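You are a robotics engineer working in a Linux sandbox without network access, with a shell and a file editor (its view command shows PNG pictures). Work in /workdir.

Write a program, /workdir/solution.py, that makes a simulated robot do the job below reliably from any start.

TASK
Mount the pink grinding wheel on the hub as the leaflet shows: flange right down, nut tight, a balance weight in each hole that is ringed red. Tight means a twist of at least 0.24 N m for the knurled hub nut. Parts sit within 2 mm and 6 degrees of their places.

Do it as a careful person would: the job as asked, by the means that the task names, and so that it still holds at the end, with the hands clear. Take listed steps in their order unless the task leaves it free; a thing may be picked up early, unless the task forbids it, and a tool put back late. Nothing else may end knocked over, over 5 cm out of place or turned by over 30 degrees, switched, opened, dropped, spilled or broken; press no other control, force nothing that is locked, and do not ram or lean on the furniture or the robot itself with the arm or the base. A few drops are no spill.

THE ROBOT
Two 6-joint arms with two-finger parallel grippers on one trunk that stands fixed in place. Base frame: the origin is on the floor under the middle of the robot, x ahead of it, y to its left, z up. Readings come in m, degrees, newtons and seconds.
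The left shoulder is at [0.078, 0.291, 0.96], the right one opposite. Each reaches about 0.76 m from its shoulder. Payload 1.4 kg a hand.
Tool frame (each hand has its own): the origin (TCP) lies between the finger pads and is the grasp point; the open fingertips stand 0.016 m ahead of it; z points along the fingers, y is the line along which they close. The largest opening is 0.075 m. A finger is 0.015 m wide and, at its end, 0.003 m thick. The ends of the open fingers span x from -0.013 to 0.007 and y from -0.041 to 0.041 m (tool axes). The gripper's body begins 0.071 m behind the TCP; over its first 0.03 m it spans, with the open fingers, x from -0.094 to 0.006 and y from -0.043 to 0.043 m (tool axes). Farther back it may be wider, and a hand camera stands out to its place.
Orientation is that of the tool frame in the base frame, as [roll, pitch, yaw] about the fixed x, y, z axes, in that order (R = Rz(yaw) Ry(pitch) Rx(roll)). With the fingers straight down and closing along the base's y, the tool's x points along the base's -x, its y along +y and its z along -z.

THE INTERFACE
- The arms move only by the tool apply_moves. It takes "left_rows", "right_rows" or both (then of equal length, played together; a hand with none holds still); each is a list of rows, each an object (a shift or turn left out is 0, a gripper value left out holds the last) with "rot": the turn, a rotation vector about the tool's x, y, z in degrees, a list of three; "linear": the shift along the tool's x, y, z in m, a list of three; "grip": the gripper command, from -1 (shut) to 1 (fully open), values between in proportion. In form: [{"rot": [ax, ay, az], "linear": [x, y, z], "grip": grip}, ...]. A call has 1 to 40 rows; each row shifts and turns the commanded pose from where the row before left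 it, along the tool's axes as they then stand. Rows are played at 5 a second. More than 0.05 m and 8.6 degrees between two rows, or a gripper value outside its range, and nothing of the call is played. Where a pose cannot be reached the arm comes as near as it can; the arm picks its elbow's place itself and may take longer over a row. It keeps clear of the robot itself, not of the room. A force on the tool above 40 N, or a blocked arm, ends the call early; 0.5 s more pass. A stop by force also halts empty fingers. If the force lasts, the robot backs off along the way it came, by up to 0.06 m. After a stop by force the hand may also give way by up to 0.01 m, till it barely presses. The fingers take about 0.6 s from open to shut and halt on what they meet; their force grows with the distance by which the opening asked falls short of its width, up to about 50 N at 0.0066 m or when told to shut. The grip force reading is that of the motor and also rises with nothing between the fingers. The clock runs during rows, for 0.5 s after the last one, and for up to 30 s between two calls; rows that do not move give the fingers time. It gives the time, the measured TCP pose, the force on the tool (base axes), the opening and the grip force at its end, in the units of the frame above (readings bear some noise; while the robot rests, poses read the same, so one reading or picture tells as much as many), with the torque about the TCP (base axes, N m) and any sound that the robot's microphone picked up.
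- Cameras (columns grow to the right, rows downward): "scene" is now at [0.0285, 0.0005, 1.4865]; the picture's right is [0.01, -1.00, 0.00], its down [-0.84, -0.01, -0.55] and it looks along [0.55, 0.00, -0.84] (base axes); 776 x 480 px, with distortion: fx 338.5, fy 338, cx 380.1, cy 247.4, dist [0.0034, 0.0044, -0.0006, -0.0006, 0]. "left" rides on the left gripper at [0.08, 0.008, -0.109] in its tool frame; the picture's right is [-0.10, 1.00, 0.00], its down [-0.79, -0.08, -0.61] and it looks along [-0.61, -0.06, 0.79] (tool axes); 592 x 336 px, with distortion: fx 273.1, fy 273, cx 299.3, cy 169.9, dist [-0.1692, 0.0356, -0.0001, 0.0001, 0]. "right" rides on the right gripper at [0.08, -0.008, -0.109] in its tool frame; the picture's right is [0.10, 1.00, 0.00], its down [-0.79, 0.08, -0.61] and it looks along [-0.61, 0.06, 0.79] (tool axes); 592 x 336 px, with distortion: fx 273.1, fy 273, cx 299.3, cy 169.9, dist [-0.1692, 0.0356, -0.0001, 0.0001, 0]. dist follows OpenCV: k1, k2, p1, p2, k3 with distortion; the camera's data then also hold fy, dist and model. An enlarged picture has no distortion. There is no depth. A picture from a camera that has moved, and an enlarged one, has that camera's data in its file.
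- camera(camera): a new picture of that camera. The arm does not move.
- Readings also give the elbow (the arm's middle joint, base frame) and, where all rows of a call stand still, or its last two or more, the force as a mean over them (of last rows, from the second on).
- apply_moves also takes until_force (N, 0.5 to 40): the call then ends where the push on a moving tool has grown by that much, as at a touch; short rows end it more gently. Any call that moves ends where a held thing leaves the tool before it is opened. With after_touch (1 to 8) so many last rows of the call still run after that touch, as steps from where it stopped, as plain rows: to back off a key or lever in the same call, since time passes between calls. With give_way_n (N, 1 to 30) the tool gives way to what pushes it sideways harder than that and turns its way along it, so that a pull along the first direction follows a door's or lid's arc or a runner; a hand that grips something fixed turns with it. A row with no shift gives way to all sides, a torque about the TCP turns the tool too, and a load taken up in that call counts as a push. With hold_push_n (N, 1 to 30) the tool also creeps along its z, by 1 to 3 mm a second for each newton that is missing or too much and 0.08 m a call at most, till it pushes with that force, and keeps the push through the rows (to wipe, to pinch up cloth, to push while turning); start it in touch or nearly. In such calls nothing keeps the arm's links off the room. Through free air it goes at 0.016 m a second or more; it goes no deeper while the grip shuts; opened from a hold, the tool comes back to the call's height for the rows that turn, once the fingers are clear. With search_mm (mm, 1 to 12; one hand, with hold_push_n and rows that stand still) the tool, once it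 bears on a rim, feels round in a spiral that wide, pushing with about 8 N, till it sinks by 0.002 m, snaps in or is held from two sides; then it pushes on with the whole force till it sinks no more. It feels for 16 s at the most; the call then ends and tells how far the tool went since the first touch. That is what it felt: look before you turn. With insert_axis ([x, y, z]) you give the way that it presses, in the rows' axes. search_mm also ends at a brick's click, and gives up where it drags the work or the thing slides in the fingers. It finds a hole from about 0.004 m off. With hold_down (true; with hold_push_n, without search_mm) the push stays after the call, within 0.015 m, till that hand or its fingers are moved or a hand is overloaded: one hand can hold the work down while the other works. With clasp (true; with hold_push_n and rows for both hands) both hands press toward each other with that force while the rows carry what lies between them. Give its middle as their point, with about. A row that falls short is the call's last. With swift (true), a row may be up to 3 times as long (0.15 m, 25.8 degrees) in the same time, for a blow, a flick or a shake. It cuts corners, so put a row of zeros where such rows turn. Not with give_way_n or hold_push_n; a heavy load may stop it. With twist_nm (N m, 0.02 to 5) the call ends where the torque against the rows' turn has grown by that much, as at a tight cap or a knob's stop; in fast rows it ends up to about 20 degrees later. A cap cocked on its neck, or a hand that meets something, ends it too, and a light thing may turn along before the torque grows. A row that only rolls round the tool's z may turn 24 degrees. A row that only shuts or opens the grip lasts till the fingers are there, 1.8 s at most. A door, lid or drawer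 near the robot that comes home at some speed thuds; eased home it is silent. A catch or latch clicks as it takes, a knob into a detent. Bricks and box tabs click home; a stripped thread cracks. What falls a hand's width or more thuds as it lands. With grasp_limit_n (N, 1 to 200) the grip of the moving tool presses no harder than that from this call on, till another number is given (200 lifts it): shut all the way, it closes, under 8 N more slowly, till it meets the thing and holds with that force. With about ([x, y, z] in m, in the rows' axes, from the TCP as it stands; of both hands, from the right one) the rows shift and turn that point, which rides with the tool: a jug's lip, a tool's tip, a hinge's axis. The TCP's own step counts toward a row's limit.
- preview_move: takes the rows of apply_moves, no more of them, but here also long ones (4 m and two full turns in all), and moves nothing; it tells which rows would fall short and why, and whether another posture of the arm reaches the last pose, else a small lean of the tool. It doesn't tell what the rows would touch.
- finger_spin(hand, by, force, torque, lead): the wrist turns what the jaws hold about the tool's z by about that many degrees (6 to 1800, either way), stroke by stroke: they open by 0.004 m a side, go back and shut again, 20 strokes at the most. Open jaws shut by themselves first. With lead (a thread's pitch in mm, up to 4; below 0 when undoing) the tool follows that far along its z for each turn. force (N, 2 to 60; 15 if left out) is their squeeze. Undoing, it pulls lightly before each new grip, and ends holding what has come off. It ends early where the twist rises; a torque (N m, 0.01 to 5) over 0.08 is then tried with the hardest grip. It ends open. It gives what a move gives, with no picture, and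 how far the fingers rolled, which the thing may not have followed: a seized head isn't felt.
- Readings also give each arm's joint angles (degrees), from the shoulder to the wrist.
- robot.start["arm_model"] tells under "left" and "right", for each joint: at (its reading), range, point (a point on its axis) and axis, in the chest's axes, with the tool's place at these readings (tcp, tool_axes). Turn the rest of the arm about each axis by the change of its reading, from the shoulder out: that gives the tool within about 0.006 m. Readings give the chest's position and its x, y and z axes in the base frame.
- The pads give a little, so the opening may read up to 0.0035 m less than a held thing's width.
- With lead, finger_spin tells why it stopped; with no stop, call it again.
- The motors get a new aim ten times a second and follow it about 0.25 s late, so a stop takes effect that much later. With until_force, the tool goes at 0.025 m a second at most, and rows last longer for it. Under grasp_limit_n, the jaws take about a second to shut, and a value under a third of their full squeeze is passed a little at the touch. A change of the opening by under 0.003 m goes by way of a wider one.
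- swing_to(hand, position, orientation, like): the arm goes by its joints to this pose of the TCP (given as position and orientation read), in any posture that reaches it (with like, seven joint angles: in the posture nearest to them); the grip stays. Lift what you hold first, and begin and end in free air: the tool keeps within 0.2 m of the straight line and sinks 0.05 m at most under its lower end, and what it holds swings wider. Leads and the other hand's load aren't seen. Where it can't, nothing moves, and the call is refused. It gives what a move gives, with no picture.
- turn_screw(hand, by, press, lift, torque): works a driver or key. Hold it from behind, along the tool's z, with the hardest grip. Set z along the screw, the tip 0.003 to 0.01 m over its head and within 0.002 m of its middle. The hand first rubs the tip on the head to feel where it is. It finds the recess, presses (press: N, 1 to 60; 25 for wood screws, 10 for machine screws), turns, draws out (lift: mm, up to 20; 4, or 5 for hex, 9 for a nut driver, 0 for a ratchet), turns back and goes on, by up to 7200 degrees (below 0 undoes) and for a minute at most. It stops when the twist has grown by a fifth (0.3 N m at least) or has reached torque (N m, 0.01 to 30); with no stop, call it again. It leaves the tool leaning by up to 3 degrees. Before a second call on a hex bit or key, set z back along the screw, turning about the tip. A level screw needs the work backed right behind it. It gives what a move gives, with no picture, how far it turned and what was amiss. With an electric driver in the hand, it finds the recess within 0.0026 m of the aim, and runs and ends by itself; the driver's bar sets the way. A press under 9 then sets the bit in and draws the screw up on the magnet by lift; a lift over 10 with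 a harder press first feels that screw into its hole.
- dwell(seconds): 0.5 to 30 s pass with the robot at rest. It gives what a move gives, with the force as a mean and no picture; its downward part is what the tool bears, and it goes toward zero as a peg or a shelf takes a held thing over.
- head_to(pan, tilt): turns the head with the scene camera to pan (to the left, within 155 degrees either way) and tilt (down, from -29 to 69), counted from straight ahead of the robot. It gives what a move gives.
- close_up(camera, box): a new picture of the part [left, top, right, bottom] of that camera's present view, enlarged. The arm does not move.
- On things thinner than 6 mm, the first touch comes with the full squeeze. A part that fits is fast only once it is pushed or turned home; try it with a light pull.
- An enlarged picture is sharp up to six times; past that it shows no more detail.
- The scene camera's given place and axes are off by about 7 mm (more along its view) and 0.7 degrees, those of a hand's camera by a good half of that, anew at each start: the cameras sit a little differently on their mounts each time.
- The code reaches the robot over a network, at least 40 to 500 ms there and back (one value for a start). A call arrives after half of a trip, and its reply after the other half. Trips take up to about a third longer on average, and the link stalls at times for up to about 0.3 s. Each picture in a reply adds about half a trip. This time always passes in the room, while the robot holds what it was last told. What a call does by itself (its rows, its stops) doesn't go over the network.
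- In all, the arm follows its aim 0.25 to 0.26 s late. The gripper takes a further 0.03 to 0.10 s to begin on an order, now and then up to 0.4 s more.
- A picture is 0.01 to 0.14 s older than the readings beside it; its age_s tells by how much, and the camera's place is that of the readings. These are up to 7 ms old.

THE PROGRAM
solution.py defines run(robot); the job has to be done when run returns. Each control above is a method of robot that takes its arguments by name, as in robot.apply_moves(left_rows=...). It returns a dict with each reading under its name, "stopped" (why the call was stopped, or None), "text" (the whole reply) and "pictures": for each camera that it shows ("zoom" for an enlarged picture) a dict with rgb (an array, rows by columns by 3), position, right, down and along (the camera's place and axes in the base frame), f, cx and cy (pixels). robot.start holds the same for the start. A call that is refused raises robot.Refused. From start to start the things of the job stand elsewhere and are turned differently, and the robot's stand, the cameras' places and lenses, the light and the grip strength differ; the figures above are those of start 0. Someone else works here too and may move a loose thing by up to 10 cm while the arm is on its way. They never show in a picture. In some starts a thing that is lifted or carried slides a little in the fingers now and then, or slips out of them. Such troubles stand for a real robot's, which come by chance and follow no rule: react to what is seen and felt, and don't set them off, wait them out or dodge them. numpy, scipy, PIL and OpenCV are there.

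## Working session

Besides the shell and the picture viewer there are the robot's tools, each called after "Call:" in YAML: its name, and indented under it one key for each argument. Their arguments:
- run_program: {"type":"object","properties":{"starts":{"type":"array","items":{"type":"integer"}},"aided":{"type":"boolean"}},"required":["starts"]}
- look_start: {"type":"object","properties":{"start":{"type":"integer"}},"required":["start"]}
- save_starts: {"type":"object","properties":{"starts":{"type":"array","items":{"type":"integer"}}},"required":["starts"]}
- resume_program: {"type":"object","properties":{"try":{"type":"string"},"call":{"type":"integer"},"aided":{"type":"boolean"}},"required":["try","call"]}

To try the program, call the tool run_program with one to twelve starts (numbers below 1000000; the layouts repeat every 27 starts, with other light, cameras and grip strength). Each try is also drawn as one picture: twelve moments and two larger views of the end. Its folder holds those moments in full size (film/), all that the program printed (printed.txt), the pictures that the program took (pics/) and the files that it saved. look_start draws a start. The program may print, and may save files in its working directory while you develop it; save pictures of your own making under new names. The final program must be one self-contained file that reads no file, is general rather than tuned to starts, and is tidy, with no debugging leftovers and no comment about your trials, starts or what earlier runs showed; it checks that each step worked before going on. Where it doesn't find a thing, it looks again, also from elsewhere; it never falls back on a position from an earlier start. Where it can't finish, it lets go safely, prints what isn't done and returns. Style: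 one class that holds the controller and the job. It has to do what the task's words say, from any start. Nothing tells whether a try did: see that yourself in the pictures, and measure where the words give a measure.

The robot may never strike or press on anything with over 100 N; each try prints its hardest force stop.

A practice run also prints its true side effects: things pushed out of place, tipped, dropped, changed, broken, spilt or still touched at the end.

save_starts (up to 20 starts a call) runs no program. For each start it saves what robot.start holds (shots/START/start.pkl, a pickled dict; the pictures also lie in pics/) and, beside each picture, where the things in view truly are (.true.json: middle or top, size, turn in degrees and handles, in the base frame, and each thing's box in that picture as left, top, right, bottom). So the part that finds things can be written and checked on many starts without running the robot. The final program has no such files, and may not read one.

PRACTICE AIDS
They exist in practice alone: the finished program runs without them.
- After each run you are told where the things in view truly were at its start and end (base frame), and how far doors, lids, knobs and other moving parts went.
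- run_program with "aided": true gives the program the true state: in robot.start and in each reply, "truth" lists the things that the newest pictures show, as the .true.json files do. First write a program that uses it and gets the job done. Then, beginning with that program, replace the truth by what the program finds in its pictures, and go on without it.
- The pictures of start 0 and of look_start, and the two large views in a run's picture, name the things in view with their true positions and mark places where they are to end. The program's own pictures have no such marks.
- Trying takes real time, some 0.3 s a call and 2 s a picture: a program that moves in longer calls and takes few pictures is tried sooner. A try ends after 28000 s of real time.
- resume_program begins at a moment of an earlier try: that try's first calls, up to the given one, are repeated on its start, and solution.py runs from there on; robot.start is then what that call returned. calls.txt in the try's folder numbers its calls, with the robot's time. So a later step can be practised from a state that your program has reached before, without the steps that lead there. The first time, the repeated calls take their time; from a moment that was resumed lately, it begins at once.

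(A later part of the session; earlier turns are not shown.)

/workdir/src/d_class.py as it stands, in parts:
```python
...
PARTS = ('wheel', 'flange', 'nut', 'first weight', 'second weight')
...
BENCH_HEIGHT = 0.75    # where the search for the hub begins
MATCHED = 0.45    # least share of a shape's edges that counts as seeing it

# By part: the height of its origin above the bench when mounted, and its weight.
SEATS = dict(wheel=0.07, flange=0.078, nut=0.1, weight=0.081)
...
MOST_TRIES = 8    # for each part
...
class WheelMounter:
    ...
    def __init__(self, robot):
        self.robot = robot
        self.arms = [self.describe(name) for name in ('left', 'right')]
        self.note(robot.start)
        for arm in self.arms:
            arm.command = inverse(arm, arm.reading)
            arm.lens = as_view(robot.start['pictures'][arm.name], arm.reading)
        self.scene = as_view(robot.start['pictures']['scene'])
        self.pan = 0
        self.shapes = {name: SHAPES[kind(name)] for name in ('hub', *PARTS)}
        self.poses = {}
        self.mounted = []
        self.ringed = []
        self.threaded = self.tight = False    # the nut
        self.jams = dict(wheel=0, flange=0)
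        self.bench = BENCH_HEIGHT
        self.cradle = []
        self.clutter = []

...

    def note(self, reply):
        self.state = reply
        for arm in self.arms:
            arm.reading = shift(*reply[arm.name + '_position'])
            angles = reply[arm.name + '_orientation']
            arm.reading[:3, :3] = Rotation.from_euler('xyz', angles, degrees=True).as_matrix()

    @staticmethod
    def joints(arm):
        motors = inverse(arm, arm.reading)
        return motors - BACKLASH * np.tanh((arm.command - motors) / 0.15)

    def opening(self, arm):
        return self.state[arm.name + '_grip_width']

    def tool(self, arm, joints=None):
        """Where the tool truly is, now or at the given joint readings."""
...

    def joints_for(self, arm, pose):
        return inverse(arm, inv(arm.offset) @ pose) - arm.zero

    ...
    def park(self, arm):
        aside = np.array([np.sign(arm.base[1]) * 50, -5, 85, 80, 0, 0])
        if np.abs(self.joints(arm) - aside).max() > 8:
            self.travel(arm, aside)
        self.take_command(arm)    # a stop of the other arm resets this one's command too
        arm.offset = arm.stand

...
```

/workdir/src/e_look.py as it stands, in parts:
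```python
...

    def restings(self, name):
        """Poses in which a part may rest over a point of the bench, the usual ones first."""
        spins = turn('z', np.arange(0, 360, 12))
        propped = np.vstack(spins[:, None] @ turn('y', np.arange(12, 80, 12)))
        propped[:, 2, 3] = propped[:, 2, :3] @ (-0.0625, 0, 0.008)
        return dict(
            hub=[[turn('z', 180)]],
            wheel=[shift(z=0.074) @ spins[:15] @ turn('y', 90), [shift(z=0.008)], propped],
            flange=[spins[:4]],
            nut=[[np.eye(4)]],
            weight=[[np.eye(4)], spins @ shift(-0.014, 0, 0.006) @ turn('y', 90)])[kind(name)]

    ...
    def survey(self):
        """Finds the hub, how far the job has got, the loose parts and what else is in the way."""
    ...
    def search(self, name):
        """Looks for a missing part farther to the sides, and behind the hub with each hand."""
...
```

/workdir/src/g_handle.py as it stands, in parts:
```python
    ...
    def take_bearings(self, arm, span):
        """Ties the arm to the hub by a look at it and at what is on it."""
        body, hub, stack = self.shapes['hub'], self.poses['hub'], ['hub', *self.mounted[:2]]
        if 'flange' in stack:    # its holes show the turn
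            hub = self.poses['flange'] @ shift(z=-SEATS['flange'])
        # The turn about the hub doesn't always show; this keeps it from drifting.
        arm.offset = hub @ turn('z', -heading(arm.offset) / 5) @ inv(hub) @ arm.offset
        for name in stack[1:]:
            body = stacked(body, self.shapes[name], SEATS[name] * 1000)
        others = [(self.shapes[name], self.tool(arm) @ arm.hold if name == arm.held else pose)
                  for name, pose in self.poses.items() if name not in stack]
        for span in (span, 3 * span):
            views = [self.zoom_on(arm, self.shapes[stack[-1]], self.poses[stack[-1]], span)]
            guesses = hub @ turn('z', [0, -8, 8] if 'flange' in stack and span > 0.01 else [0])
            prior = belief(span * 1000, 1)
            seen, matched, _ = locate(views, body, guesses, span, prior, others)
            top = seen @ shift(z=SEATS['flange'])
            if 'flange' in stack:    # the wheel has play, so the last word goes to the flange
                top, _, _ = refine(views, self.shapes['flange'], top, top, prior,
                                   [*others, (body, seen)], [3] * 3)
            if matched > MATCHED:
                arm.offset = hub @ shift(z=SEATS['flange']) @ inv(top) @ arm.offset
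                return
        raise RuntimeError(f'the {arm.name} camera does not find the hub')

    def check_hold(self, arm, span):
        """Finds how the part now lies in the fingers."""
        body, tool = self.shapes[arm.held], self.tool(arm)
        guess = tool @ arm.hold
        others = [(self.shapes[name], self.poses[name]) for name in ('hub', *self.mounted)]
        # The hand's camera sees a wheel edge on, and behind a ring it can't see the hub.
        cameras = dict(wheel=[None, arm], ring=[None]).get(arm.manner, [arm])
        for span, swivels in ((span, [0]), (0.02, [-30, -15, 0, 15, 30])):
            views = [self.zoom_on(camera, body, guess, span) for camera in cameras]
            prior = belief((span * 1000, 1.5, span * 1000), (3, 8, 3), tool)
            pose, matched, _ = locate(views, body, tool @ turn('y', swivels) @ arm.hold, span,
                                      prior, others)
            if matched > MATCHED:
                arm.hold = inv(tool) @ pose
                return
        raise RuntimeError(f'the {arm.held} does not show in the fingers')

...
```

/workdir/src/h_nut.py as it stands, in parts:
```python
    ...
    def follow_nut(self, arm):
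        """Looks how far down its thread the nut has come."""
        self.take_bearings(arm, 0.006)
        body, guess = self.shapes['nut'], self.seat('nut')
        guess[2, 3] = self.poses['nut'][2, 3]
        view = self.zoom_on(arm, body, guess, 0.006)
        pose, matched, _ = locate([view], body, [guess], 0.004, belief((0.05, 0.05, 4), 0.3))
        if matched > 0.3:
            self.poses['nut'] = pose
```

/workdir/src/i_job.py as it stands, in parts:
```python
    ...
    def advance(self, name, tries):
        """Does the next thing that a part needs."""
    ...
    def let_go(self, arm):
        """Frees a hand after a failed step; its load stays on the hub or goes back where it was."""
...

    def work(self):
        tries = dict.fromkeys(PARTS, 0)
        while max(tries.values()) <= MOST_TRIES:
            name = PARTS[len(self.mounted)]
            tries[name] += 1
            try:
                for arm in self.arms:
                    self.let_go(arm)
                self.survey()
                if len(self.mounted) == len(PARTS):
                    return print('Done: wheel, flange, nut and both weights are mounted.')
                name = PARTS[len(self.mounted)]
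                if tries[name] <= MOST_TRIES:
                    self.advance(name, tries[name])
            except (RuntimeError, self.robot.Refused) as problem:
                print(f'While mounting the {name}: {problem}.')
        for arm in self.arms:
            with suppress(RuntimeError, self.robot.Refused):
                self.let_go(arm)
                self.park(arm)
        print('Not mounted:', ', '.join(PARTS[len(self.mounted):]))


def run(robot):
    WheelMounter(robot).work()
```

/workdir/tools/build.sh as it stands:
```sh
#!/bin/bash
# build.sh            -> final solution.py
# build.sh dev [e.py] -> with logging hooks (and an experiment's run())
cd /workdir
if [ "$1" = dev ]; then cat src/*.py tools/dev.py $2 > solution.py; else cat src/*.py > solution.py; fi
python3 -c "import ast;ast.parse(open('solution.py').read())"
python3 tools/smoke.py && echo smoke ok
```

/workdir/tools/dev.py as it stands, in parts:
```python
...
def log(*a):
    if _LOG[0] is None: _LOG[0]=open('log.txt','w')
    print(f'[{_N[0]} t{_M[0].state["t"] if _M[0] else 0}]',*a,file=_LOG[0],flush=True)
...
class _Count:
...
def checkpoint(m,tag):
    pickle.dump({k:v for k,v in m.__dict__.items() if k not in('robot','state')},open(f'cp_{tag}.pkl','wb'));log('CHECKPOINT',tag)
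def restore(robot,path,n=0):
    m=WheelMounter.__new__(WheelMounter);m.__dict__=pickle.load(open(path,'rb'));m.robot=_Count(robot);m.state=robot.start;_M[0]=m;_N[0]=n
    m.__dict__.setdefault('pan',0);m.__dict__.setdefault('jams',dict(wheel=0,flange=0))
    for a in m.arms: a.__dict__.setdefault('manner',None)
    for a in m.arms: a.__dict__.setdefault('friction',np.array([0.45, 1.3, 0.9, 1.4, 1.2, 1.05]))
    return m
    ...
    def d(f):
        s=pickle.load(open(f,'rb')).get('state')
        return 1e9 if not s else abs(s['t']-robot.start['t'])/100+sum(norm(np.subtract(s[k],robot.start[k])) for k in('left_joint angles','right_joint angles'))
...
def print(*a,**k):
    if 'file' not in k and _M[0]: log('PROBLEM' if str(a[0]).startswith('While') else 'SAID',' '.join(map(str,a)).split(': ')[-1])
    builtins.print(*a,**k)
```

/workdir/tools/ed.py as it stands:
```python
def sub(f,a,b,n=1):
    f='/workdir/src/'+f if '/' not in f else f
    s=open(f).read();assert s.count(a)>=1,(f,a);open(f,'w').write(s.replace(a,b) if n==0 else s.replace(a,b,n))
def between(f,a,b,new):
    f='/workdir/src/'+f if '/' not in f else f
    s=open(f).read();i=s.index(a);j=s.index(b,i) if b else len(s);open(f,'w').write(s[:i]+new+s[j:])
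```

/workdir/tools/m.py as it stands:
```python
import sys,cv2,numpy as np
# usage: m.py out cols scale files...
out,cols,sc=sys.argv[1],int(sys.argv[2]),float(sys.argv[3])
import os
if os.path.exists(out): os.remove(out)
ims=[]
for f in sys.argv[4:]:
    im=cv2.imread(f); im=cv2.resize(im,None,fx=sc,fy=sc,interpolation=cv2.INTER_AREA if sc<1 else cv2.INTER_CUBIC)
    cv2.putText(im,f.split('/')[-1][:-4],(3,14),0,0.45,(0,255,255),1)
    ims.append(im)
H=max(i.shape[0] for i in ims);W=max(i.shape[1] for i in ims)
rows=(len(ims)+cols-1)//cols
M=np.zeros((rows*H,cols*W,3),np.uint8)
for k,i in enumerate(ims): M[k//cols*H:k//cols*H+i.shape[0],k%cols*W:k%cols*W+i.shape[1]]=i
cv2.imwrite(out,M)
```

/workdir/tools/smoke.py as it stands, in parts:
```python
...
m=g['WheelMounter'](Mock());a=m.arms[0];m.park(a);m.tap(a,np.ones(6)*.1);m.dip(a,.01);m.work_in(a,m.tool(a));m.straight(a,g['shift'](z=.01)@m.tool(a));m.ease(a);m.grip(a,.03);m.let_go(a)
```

```bash
cd /workdir && python3 tools/sm.py 072 | grep -E '^==|!!|s40|stopped|s[5-9][0-9]' | cut -c1-200; python3 tools/sm.py 072 148 | cut -c1-200 | head -5; grep -n PROBLEM runs/072_start148/log.txt; awk -F'[][ ]' '$2>=35 && $2<=110' runs/072_start148/log.txt | cut -c1-150 | tail -60
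```

```text
== 072_start138 <wh .23 0.6 -22.2> 
  #34 wh l90 c9.0: s2 s1 | s7 d s51 d W R <wh .84 0.1 5.8> s1 s13 W <wh .84 0.0 0.8> 
== 072_start139 <wh .21 0.4 -25.0> 
  #136 fl r25 c1.9: s3 s7 | s53 d s29 d (#251 'stopped in row 30 (right hand): the arm was blocked; the commanded pose) W W R <fl .75 -0.0 0.9> 
== 072_start140 <wh .19 -0.4 -26.3> 
  #178 !! the nut is not where it was. <fl .76 0.0 1.0> <nu .32 0.1 -6.1> 
== 072_start141 <wh .19 1.3 -24.9> 
== 072_start142 <wh .16 3.4 -17.9> 
== 072_start143 <wh .19 -0.5 -20.4> 
== 072_start144 <wh .18 1.2 -24.7> 
  #118 fl r30 c12.1: s1 s3 (#130 'stopped in row 12 (right hand): the held thing left the tool; the comma) 
  #131 !! the flange slipped out of the fingers. <fl .27 -0.1 -8.0> 
  #588 !! the second weight is not where it was. <fl .84 0.3 0.5> <se .28 2.8 -1.8> 
== 072_start145 <wh .13 -5.5 -18.7> 
  #135 !! the flange is not where it was. <fl .27 -0.1 -8.4> 
== 072_start146 <wh .15 0.3 -24.7> 
  #128 !! the flange is not where it was. <fl .25 0.4 -7.8> 
== 072_start147 <wh .23 -0.2 -24.4> 
== 072_start148 <wh .15 0.2 -24.3> 
  #85 !! the wheel does not show in the fingers. R <wh .86 0.2 5.3> s2 s5 W <wh .86 0.2 0.6> 
== 072_start149 <wh .14 -5.7 -14.1> 
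== 072_start148 <wh .15 0.2 -24.3> 
  #34 wh l90 c6.5: s1 | s11 d s11 d W 
  #85 !! the wheel does not show in the fingers. R <wh .86 0.2 5.3> s2 s5 W <wh .86 0.2 0.6> 
  #124 fl l30 c2.4: s1 s7 | s11 d s5 d W W R <fl .78 -0.3 1.2> 
  #191 nu l20 c1.6: s3 s3 | s5 d W R <fl .70 -0.3 1.2> <nu .84 -0.1 10.3> 
90:[85 t114.8] PROBLEM the wheel does not show in the fingers.
[48 t82.2]   fit wheel q 0.61 d [ 0.9 -3.2  0.3  0.1  0.1 -0. ] at [435.7 152.9 899.4] tilt 3.3
[49 t82.2]   fit hub q 0.79 d [-0.1  0.   0.2 -0.  -0.1 -0. ] at [435.3 155.4 746.2] tilt 0.7
[51 t82.2]   fit wheel q 0.59 d [-0.2  0.1  0.1  0.  -0.1  0. ] at [435.9 152.9 899.3] tilt 3.4
[51 t82.2]   SIGHT from seat [-0.4 -2.2 83.3] axis [2.3 1.5] yaw -145.0
[52 t86.8]     follow l 1 [-51.  46. 129. -62. -78.  70.] err [-0.04 -0.22 -0.05 -0.55 -0.21  0.1 ] bias [ 0.1 -0.4 -0.2  0.3  0.3 -0.3] lag [0.3 1.5 
[53 t86.8]   fit hub q 0.73 d [-0.  -0.4 -0.1 -0.1 -0.1  0.1] at [435.3 154.9 745.9] tilt 0.7
[55 t86.8]   fit wheel q 0.58 d [-0.5 -0.2  0.5 -0.1 -0.1  0. ] at [435.2 152.8 878.7] tilt 3.7
[55 t86.8]   SIGHT from seat [-1.1 -2.3 62.7] axis [2.7 1.6] yaw -145.9
[56 t90.2]     tap [ 0.37  0.65  0.   -0.55  0.42  0.  ] got [ 0.29  0.43 -0.12 -0.6   0.15 -0.22]
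[57 t90.2]   fit hub q 0.73 d [ 0.3 -0.1 -0.1  0.  -0.1  0.1] at [435.7 155.2 745.9] tilt 0.7
[59 t90.2]   fit wheel q 0.57 d [ 0.3 -0.1 -0.2  0.1  0.1 -0. ] at [436.5 154.3 876.9] tilt 3.8
[59 t90.2]   SIGHT from seat [ 0.2 -0.9 60.8] axis [2.6 2. ] yaw -145.7
[59 t90.2]   settle 11 calls, left [ 0.4  0.2 -2.   0.6  0.1  0.7]
[60 t94.1]     dip 0.012 got [-0.02  1.89  0.12 -0.59  0.03  0.61] lead [-0.26  1.85 -0.03  1.19 -0.08 -0.38]
[61 t94.1]   fit hub q 0.74 d [-0.4  0.4 -0.2  0.1  0.1 -0.1] at [434.9 155.8 745.9] tilt 0.9
[63 t94.1]   fit wheel q 0.55 d [ 0.3  0.1 -0.3  0.  -0.1 -0. ] at [434.6 156.7 865.8] tilt 4.3
[63 t94.1]   SIGHT from seat [-1.6  1.6 49.7] axis [3.6 0.5] yaw -145.6
[65 t96.9]   fit hub q 0.74 d [ 0.  -0.2  0.5  0.  -0.1  0.1] at [435.4 155.1 746.5] tilt 0.7
[67 t96.9]   fit wheel q 0.58 d [ 1.3  0.3 -1.5  0.4  0.4 -0. ] at [436.7 156.2 866.7] tilt 4.2
[67 t96.9]   SIGHT from seat [ 0.4  1.  50.7] axis [3.5 0.6] yaw -145.8
[68 t100.4]     follow l 1 [-51.  54. 127. -66. -78.  67.] err [-0.02  0.34 -0.35 -0.39 -0.02 -0.51] bias [ 0.1 -0.5 -0.1  0.4  0.3 -0.1] lag [0.3 1.5
[69 t100.4]   fit hub q 0.65 d [ 0.1 -0.6  0.1 -0.3  0.1  0. ] at [435.4 154.8 746.1] tilt 0.8
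[71 t100.4]   fit wheel q 0.51 d [-0.3 -0.1  0.8 -0.2  0.3  0. ] at [436.6 155.2 835. ] tilt 4.3
[71 t100.4]   SIGHT from seat [ 0.4  0.1 19. ] axis [3.1 2.2] yaw -145.6
[72 t103.1]     tap [0.   0.   0.   0.   0.27 0.  ] got [ 0.04  0.02 -0.06 -0.21  0.12  0.05]
[73 t103.1]   fit hub q 0.67 d [-0.1  0.5 -0.   0.2  0.1  0.2] at [435.2 155.9 746. ] tilt 0.9
[75 t103.1]   fit wheel q 0.51 d [-0.3 -0.2  0.2 -0.1 -0.1  0. ] at [436.9 154.4 835.4] tilt 4.4
[75 t103.1]   SIGHT from seat [ 0.7 -0.7 19.4] axis [2.8 2.7] yaw -145.8
[75 t103.1]   settle 11 calls, left [ 0.2 -0.3 -0.4  1.3 -0.2  0.8]
[76 t106.9]     dip 0.012 got [-0.06  1.01 -0.02 -0.45 -0.01 -0.23] lead [ 0.02  2.86  0.06  0.66 -0.08  0.18]
[77 t106.9]   fit hub q 0.67 d [-0.1 -0.3 -0.5  0.1  0.2 -0.1] at [435.2 155.  745.5] tilt 1.0
[79 t106.9]   fit wheel q 0.47 d [ 0.4 -0.  -0.2  0.1  0.1 -0. ] at [435.7 156.1 830.2] tilt 4.4
[79 t106.9]   SIGHT from seat [-0.6  0.9 14.2] axis [2.9 2.5] yaw -145.6
[80 t114.8]     work_in (2.5,) got [ 0.22  1.51 -0.39 -0.48  1.09 -0.12] lead [-0.22 -0.86  0.63  1.82  0.32 -0.18]
[81 t114.8]   fit hub q 0.70 d [-0.1 -0.1  0.4 -0.   0.3  0. ] at [435.3 155.3 746.4] tilt 1.1
[83 t114.8]   fit wheel q 0.44 d [ 0.5  0.1 -0.5 -0.   0.4  0. ] at [437.6 155.7 819.8] tilt 5.0
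[85 t114.8]   fit wheel q 0.44 d [ 4.8 31.6 -2.2  3.   2.2 44.9] at [437.7 155.7 819.8] tilt 5.1
[85 t114.8] PROBLEM the wheel does not show in the fingers.
[85 t114.8] RELEASE ['left']
[88 t120.7]   grip (0.044,) 0.0437 0.0
[89 t124.0]     follow l 1 [-56.  52. 126. -43. -81.  48.] err [ 0.11 -0.13 -0.33  0.57  0.21 -0.62] bias [-0.   0.   0.1 -0.2 -0.1  0.2] lag [0.3 1.4
[89 t124.0] SURVEY []
[90 t130.2]     follow l 2 [50. -5. 85. 79. -0.  1.] err [ 0.1   0.46  0.26 -0.62 -0.38  0.66] bias [-0.1 -0.1  0.  -0.   0.1  0. ] lag [0.3 1.5 1.  1
[96 t133.3]   fit wheel q 0.86 d [ -0.7  -0.1 -21.2  -2.8   3.3   0. ] at [435.6 155.  822.5] tilt 4.8
[96 t133.3] INSPECT wheel q 0.86 aside 0.2 height 5.3 tilt 4.7 yaw -0.0
[97 t133.3]   fit flange q 0.83 d [-33.3   0.3   1.2   0.2   0.8   0.8] at [536.8  -0.4 747.2] tilt 0.8
[98 t133.3]   fit nut q 0.81 d [ 3.6 -2.5  3.   0.3  0.9 -0.7] at [284.3  68.9 749.1] tilt 1.0
[99 t133.3]   fit weight q 0.76 d [ 0.6 -0.   0.4  0.   0.4 -0.1] at [ 311.8 -105.8  746.4] tilt 0.4
[100 t133.3]   fit weight q 0.77 d [-0.2 -0.1 -0.8  0.4  0.5 -0.1] at [283.7   3.8 745.2] tilt 0.6
[101 t138.2]   grip (0.056,) 0.0559 0.1
[102 t143.0]     follow l 1 [-18.  29.  83.  55.  16.  40.] err [-0.53  0.06 -0.94  0.12  0.26 -0.42] bias [ 0.1 -0.1  0.2 -0.1 -0.   0.2] lag [0.2 1.
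[103 t143.0]   fit wheel q 0.89 d [-0.6 -2.2  1.6  0.4 -0.2 -0. ] at [435.6 153.1 823. ] tilt 4.3
[104 t144.7]   grip (0.056,) 0.0559 0.0
[105 t146.7]     follow l 1 [-18.  29.  86.  53.  16.  40.] err [-0.14  0.01  0.37 -0.07 -0.07  0.03] bias [ 0.1 -0.1  0.1 -0.  -0.   0.2] lag [0.2 1.
[106 t148.8]     tap [ 0.34  0.    0.   -0.46 -0.26  0.  ] got [ 0.35 -0.05  0.11 -0.18 -0.36 -0.04]
[106 t148.8]   settle 2 calls, left [ 1.7 -0.9  0.5 -0.1 -0.  -0.1]
[107 t148.8]   fit wheel q 0.87 d [ 0.3  0.9 -0.3  0.5 -0.2 -0. ] at [436.5 156.2 821.1] tilt 4.2
[108 t151.9]     follow l 1 [-18.  34.  90.  46.  15.  41.] err [-0.05 -0.07  0.05 -0.12  0.2   0.03] bias [ 0.1 -0.1  0.1 -0.  -0.   0.1] lag [0.2 1.
[109 t151.9]   fit wheel q 0.82 d [ 0.2 -1.4  0.2  0.3 -0.2 -0. ] at [436.5 153.9 821.5] tilt 4.4
[110 t154.5]     tap [ 0.    0.19  0.   -0.93 -0.05  0.  ] got [-0.06  0.36  0.04 -0.98 -0.16 -0.1 ]
```

```bash
cd /workdir && cat > /tmp/q.py <<'E'
import glob,re,numpy as np,collections
S=collections.defaultdict(list)
for f in sorted(glob.glob('runs/0[67]*/log.txt')):
    if int(f[5:8])<62: continue
    L=open(f).read().split('\n');d=collections.defaultdict(list)
    for i,l in enumerate(L):
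        if 'SIGHT' in l:
            r=re.search(r'fit (\w+) q ([\d.]+)',L[i-1])
            d[r.group(1)].append(float(r.group(2)))
            r2=re.search(r'fit (hub|x) q ([\d.]+)',L[i-2])
            if r2: d['hub/'+r.group(1)].append(float(r2.group(2)))
    for k,v in d.items(): S[k].append((min(v),v[0],np.median(v).round(2),f.split('/')[1][4:]))
for k,v in S.items(): print(k,len(v),'median',np.median([x[2] for x in v]),[(a,b,float(c),d) for a,b,c,d in sorted(v)[:6]])
E
python3 /tmp/q.py; R=runs/072_start148; python3 tools/m.py /tmp/a.jpg 1 1 $R/fit0051_wheel.jpg $R/fit0083_wheel.jpg
```

```text
wheel 72 median 0.76 [(0.45, 0.64, 0.51, 'start146'), (0.45, 0.78, 0.57, 'start131'), (0.46, 0.67, 0.52, 'start92'), (0.47, 0.59, 0.56, 'start148'), (0.47, 0.64, 0.54, 'start94'), (0.47, 0.65, 0.53, 'start119')]
hub/wheel 70 median 0.71 [(0.54, 0.76, 0.64, 'start137'), (0.55, 0.75, 0.74, 'start90'), (0.56, 0.72, 0.7, 'start78'), (0.57, 0.77, 0.65, 'start110'), (0.58, 0.68, 0.67, 'start149'), (0.58, 0.77, 0.68, 'start132')]
flange 72 median 0.83 [(0.59, 0.65, 0.68, 'start88'), (0.59, 0.81, 0.78, 'start114'), (0.67, 0.71, 0.73, 'start83'), (0.68, 0.75, 0.73, 'start128'), (0.69, 0.77, 0.78, 'start147'), (0.7, 0.7, 0.82, 'start87')]
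hub/flange 72 median 0.78 [(0.62, 0.72, 0.72, 'start88'), (0.64, 0.72, 0.71, 'start120'), (0.64, 0.75, 0.74, 'start97'), (0.64, 0.79, 0.79, 'start130'), (0.65, 0.74, 0.73, 'start139'), (0.66, 0.8, 0.74, 'start147')]
nut 70 median 0.74 [(0.64, 0.65, 0.65, 'start129'), (0.64, 0.67, 0.67, 'start146'), (0.66, 0.71, 0.71, 'start85'), (0.66, 0.74, 0.72, 'start113'), (0.67, 0.68, 0.68, 'start148'), (0.67, 0.75, 0.72, 'start97')]
hub/nut 70 median 0.74 [(0.59, 0.59, 0.63, 'start95'), (0.62, 0.62, 0.64, 'start112'), (0.63, 0.63, 0.66, 'start146'), (0.63, 0.65, 0.65, 'start85'), (0.64, 0.64, 0.66, 'start103'), (0.65, 0.65, 0.68, 'start100')]
weight 71 median 0.82 [(0.59, 0.83, 0.7, 'start134'), (0.59, 0.85, 0.8, 'start97'), (0.6, 0.75, 0.78, 'start140'), (0.62, 0.87, 0.77, 'start87'), (0.63, 0.8, 0.84, 'start110'), (0.64, 0.64, 0.8, 'start102')]
hub/weight 71 median 0.75 [(0.55, 0.73, 0.72, 'start124'), (0.57, 0.62, 0.62, 'start130'), (0.58, 0.66, 0.64, 'start88'), (0.6, 0.66, 0.72, 'start85'), (0.6, 0.74, 0.73, 'start81'), (0.61, 0.8, 0.78, 'start99')]
```

View /tmp/a.jpg

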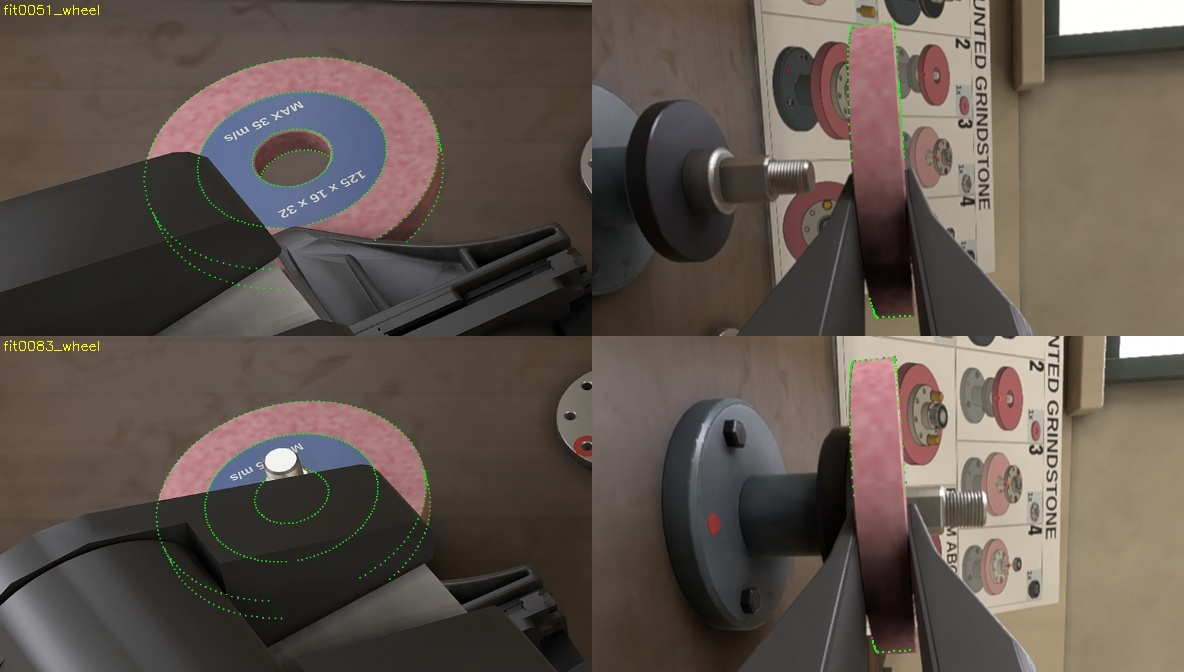

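```bash
cd /workdir && python3 - <<'E'
exec(open('tools/ed.py').read())
sub('src/g_handle.py','''        for span, swivels in ((span, [0]), (0.02, [-30, -15, 0, 15, 30])):
''','''        for span, swivels, least in ((span, [0], MATCHED), (0.02, range(-30, 31, 15), GLIMPSED)):
''')
sub('src/g_handle.py','''            if matched > MATCHED:
                arm.hold = inv(tool) @ pose''','''            if matched > least:
                arm.hold = inv(tool) @ pose''')
sub('src/d_class.py','''MATCHED = 0.45    # least share of a shape's edges that counts as seeing it
''','''MATCHED = 0.45    # least share of a shape's edges that counts as seeing it
GLIMPSED = 0.35    # the same for a part at the fingers, which the arm may half hide
''')
sub('src/h_nut.py','if matched > 0.3:','if matched > GLIMPSED:')
between('src/i_job.py','    def work(self):','def run(robot):','''    def work(self):
        tries = dict.fromkeys(PARTS, 0)
        while max(tries.values()) <= MOST_TRIES:
            name = PARTS[len(self.mounted)]
            tries[name] += 1
            with self.attempt(f'mounting the {name}'):
                for arm in self.arms:
                    self.let_go(arm)
                self.survey()
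                for name in PARTS[len(self.mounted):][:1]:
                    if tries[name] <= MOST_TRIES:
                        with self.attempt(f'mounting the {name}'):
                            self.advance(name, tries[name])
            if len(self.mounted) == len(PARTS):
                return print('Done: wheel, flange, nut and both weights are mounted.')


''') if 0 else None
E
cat tools/ed.py; cat tools/smoke.py; python3 - <<'E'
import glob,re
v=[]
for f in sorted(glob.glob('/workdir/runs/07[012]*/log.txt')):
    on=False
    for l in open(f):
        if 'SCREW' in l: on=True
        if 'SURVEY' in l: on=False
        r=re.search(r'fit nut q ([\d.]+)',l)
        if on and r: v.append((float(r.group(1)),f[14:26]))
print(len(v),sorted(v)[:8])
E
```

```text
def sub(f,a,b,n=1):
    f='/workdir/src/'+f if '/' not in f else f
    s=open(f).read();assert s.count(a)>=1,(f,a);open(f,'w').write(s.replace(a,b) if n==0 else s.replace(a,b,n))
def between(f,a,b,new):
    f='/workdir/src/'+f if '/' not in f else f
    s=open(f).read();i=s.index(a);j=s.index(b,i) if b else len(s);open(f,'w').write(s[:i]+new+s[j:])
# kinematic mock: exercises the motion code of solution.py (no pictures)
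import runpy,pickle,os,numpy as np
from scipy.spatial.transform import Rotation as R
os.makedirs('/tmp/smoke',exist_ok=True);g=runpy.run_path('/workdir/solution.py');os.chdir('/tmp/smoke')
class Mock:
    class Refused(Exception): pass
    def __init__(s): s.start=pickle.load(open('/workdir/shots/0/start.pkl','rb'));s.s=dict(s.start,stopped=None,text='')
    def swing_to(s,**k): return dict(s.s)
    def apply_moves(s,**k):
        for h in('left','right'):
            p=np.array(s.s[h+'_position']);r=R.from_euler('xyz',s.s[h+'_orientation'],degrees=True)
            for row in k.get(h+'_rows',[]):
                p=p+r.apply(row.get('linear',[0,0,0]));r=r*R.from_rotvec(row.get('rot',[0,0,0]),degrees=True)
            s.s[h+'_position']=p.tolist();s.s[h+'_orientation']=r.as_euler('xyz',degrees=True).tolist()
        return dict(s.s)
m=g['WheelMounter'](Mock());a=m.arms[0];m.park(a);m.tap(a,np.ones(6)*.1);m.dip(a,.01);m.work_in(a,m.tool(a));m.straight(a,g['shift'](z=.01)@m.tool(a));m.ease(a);m.grip(a,.03);m.let_go(a)
978 [(0.12, '071_start125'), (0.21, '071_start133'), (0.22, '071_start133'), (0.23, '071_start132'), (0.35, '072_start143'), (0.47, '071_start125'), (0.53, '071_start130'), (0.53, '072_start149')]
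```

```bash
cd /workdir && for r in 071_start125 071_start133 071_start132 072_start143; do awk '/SCREW/{on=1}/SURVEY/{on=0} on' runs/$r/log.txt | grep -B3 -A3 -E 'fit nut q 0\.[0-3]' | cut -c1-140 | head -14; echo; done
```

```text
[541 t749.2]   grip (0.048,) 0.0483 0.1
[542 t751.2]     follow l 2 [ -15.   43.   72.   67.   -3. -113.] err [ 0.47 -0.45  0.71  0.95  0.49 -0.02] bias [ 0.2 -0.3  0.1 -0.5 -0.  -
[543 t751.2]   fit x q 0.77 d [ 0.2 -0.3 -0.1 -0.2  0.3  0.1] at [498.3 151.4 735.2] tilt 0.4
[544 t751.2]   fit nut q 0.12 d [-0.   0.   0.9 -0.1 -0.2 -0. ] at [498.3 151.1 839.6] tilt 0.3
[545 t753.5]     follow l 1 [ -15.   43.   72.   65.   -3. -113.] err [ 0.03 -0.03  0.09  0.17  0.09  0.12] bias [ 0.2 -0.3  0.1 -0.6 -0.  -
[546 t753.5]   fit x q 0.77 d [-0.1 -0.4 -0.4 -0.2  0.2 -0. ] at [498.  151.3 734.9] tilt 0.3
[547 t753.5]   fit nut q 0.66 d [-0.2  0.   0.1 -0.4 -0.7 -0. ] at [498.2 151.1 838.7] tilt 0.6

[244 t292.3]   grip (0.048,) 0.0482 0.2
[245 t298.3]     follow l 21 [-34.  55.  48.  70. -26. -75.] err [ 0.48 -0.53  1.46 -1.06 -0.08  0.61] bias [ 0.1  0.1 -0.3  0.4  0.  -0.2] 
[246 t298.3]   fit x q 0.72 d [ 0.1 -0.4  0.8 -0.1  0.2  0.1] at [506.7  42.7 726.5] tilt 0.5
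[247 t298.3]   fit nut q 0.21 d [-0.1  0.1 -3.6 -1.2 -0.9  0. ] at [506.4  43.6 831.1] tilt 1.7
[248 t300.9]     tap [-0.46  0.   -0.68  0.26  0.13  0.  ] got [-0.38  0.1  -0.17  0.29  0.28 -0.03]
[249 t300.9]   fit x q 0.73 d [-1.8  0.1 -1.3 -0.1  0.6  0.2] at [504.8  43.2 724.4] tilt 0.7
[250 t300.9]   fit nut q 0.76 d [-0.   0.  -0.7 -0.1  0.1 -0. ] at [506.5  43.6 834. ] tilt 0.4
--
[388 t567.7]   grip (0.048,) 0.0481 0.1
[389 t573.5]     follow l 21 [-35.  56.  49.  69. -26. -76.] err [ 0.02  0.05  0.2  -0.05 -0.05  0.05] bias [ 0.2 -0.2 -0.7  0.6  0.1 -0.2] 
[390 t573.5]   fit x q 0.72 d [-1.   0.9 -0.4  0.   0.5  0.2] at [505.5  44.  725.3] tilt 0.5
[391 t573.5]   fit nut q 0.22 d [-0.   0.  -2.9 -0.6 -0.4  0. ] at [506.5  43.6 824.3] tilt 1.0
[391 t573.5]   settle 2 calls, left [ 0.3 -0.1  1.1 -0.  -0.1  0.1]
[392 t575.3]   grip (0,) 0.03 53.0

[333 t514.8]   grip (0.048,) 0.048 0.1
[334 t520.4]     follow l 19 [-30.  56.  49.  63. -34. -70.] err [ 0.02 -0.52  0.82 -0.35  0.08  0.18] bias [ 0.  -0.2 -0.1  0.  -0.1 -0.1] 
[335 t520.4]   fit x q 0.70 d [-0.8 -0.7 -0.8 -0.2  0.4  0.1] at [564.  108.7 742.6] tilt 0.8
[336 t520.4]   fit nut q 0.23 d [-0.1  0.1 -3.  -1.  -0.7 -0. ] at [563.6 108.  848.7] tilt 1.4
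[336 t520.4]   settle 2 calls, left [ 0.9 -1.2 -1.2 -0.  -0.   0.2]
[337 t522.9]   grip (0,) 0.0307 56.7
[338 t530.7]   TWIST 18 0.09 Mz 0.09 nut h 8.3

[370 t498.7]   grip (0.048,) 0.0483 0.0
[371 t503.9]     follow l 17 [-40.  52.  55.  55. -27. -62.] err [-0.01 -0.1  -0.05 -0.19  0.13 -0.09] bias [-0.2 -0.  -0.3  0.1 -0.1 -0.4] 
[372 t503.9]   fit x q 0.66 d [-1.5 -0.1 -1.1  0.1  0.5  0.1] at [504.   -0.4 743.7] tilt 0.2
[373 t503.9]   fit nut q 0.35 d [-0.   0.1 -1.5 -1.3 -0.2 -0. ] at [505.    0.1 848.7] tilt 1.5
[373 t503.9]   settle 2 calls, left [-1.5  0.8 -1.9  0.3  0.3 -0.3]
[374 t506.2]   grip (0,) 0.0306 56.9
[375 t514.6]   TWIST 16 0.11 Mz 0.11 nut h 3.9
```

```bash
cd /workdir && python3 - <<'E'
exec(open('tools/ed.py').read())
sub('src/h_nut.py','if matched > GLIMPSED:','if matched > MATCHED:')
between('src/i_job.py','    def work(self):','def run(robot):','''    def give_up(self):
        for arm in self.arms:
            with suppress(*self.troubles):
                self.let_go(arm)
                self.park(arm)
            if arm.held:
                print(f'The {arm.name} hand finds no safe place for the {arm.held} and keeps it.')
        print(f'Not done: mounting the {", the ".join(PARTS[len(self.mounted):])}.')

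    def work(self):
        """Looks how far the job has got and does the next step, till all parts are on."""
        tries = dict.fromkeys(PARTS, 0)
        while len(self.mounted) < len(PARTS):
            name = PARTS[len(self.mounted)]
            if tries[name] > MOST_TRIES:
                return self.give_up()
            tries[name] += 1
            try:
                for arm in self.arms:
                    self.let_go(arm)
                self.survey()
                for name in PARTS[len(self.mounted):][:1]:
                    if tries[name] <= MOST_TRIES:
                        self.advance(name, tries[name])
            except self.troubles as problem:
                print(f'While mounting the {name}: {problem}.')
        print('Done: wheel, flange, nut and both weights are mounted.')


''')
sub('src/d_class.py','''        self.robot = robot
''','''        self.robot = robot
        self.troubles = RuntimeError, ValueError, cv2.error, robot.Refused
''')
E
awk 'length>100' src/*; tools/build.sh && wc solution.py && grep -nE 'open\(|pickle|import |start [0-9]|trial|debug|TODO' solution.py; cat > /tmp/t.py <<'E'
# unused names / attributes
import ast,re,collections
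s=open('solution.py').read();t=ast.parse(s)
words=collections.Counter(re.findall(r'[A-Za-z_]\w*',re.sub(r'#.*|""".*?"""','',s)))
for n in ast.walk(t):
    if isinstance(n,ast.FunctionDef):
        if words[n.name]<2: print('unused fn',n.name)
        st={x.id for x in ast.walk(n) if isinstance(x,ast.Name) and isinstance(x.ctx,ast.Store)}|{a.arg for a in n.args.args}
        ld={x.id for x in ast.walk(n) if isinstance(x,ast.Name) and isinstance(x.ctx,ast.Load)}
        for v in st-ld-{'_'}: print('unused var',n.name,v)
for n in t.body:
    if isinstance(n,ast.Assign):
        for x in ast.walk(n.targets[0]):
            if isinstance(x,ast.Name) and words[x.id]<2: print('unused const',x.id)
E
python3 /tmp/t.py
```

```text
smoke ok
 1613 10269 83653 solution.py
7:from contextlib import suppress
8:from types import SimpleNamespace
10:import cv2
11:import numpy as np
12:from numpy.linalg import inv, norm
13:from scipy.optimize import least_squares
14:from scipy.spatial import ConvexHull
15:from scipy.spatial.transform import Rotation
288:        trial = shift(*(pose[:3, 3] - eye) * (scale - 1)) @ pose
289:        points, pixels, normals = outline(view, body, trial, others)
299:        found.append((score.max(), shift(*axes[:, :2] @ (u - half, v - half) * metres) @ trial))
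unused fn run
unused fn __init__
unused var joints_for self
unused var restings self
```

```bash
cd /workdir && python3 - <<'E'
exec(open('tools/ed.py').read())
sub('src/b_vision.py','trial','scaled',0)
sub('src/d_class.py','    def joints_for(self, arm, pose):','    @staticmethod\n    def joints_for(arm, pose):')
sub('src/e_look.py','    def restings(self, name):','    @staticmethod\n    def restings(name):')
sub('tools/dev.py',"k not in('robot','state')","k not in('robot','state','troubles')",0)
sub('tools/dev.py',"m.robot=_Count(robot);m.state=robot.start;","m.robot=_Count(robot);m.troubles=RuntimeError,robot.Refused;m.state=robot.start;")
E
awk 'length>100' src/*; tools/build.sh && cp -r src backup/src_073 && cp solution.py backup/solution_073.py && md5sum solution.py && tail -45 solution.py
```

```text
smoke ok
d2ff48ed52594c1d0c2d6ffe3a943e0a  solution.py
            self.deliver(arm, end)    # a second go is safer than putting it back

    def let_go(self, arm):
        """Frees a hand after a failed step; its load stays on the hub or goes back where it was."""
        if arm.held and self.on_hub(arm):
            self.release(arm)
        elif arm.held:
            arm.offset, arm.hold, pose = arm.origin
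            self.set_down(arm, pose)
        elif arm.engaged:
            arm.engaged = False    # if it can't back out, it leaves upwards
            self.grip(arm, max(self.opening(arm), min(self.opening(arm) + 0.015, 0.044)))
            self.back_out(arm)

    def give_up(self):
        for arm in self.arms:
            with suppress(*self.troubles):
                self.let_go(arm)
                self.park(arm)
            if arm.held:
                print(f'The {arm.name} hand finds no safe place for the {arm.held} and keeps it.')
        print(f'Not done: mounting the {", the ".join(PARTS[len(self.mounted):])}.')

    def work(self):
        """Looks how far the job has got and does the next step, till all parts are on."""
        tries = dict.fromkeys(PARTS, 0)
        while len(self.mounted) < len(PARTS):
            name = PARTS[len(self.mounted)]
            if tries[name] > MOST_TRIES:
                return self.give_up()
            tries[name] += 1
            try:
                for arm in self.arms:
                    self.let_go(arm)
                self.survey()
                for name in PARTS[len(self.mounted):][:1]:
                    if tries[name] <= MOST_TRIES:
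                        self.advance(name, tries[name])
            except self.troubles as problem:
                print(f'While mounting the {name}: {problem}.')
        print('Done: wheel, flange, nut and both weights are mounted.')


def run(robot):
    WheelMounter(robot).work()
```

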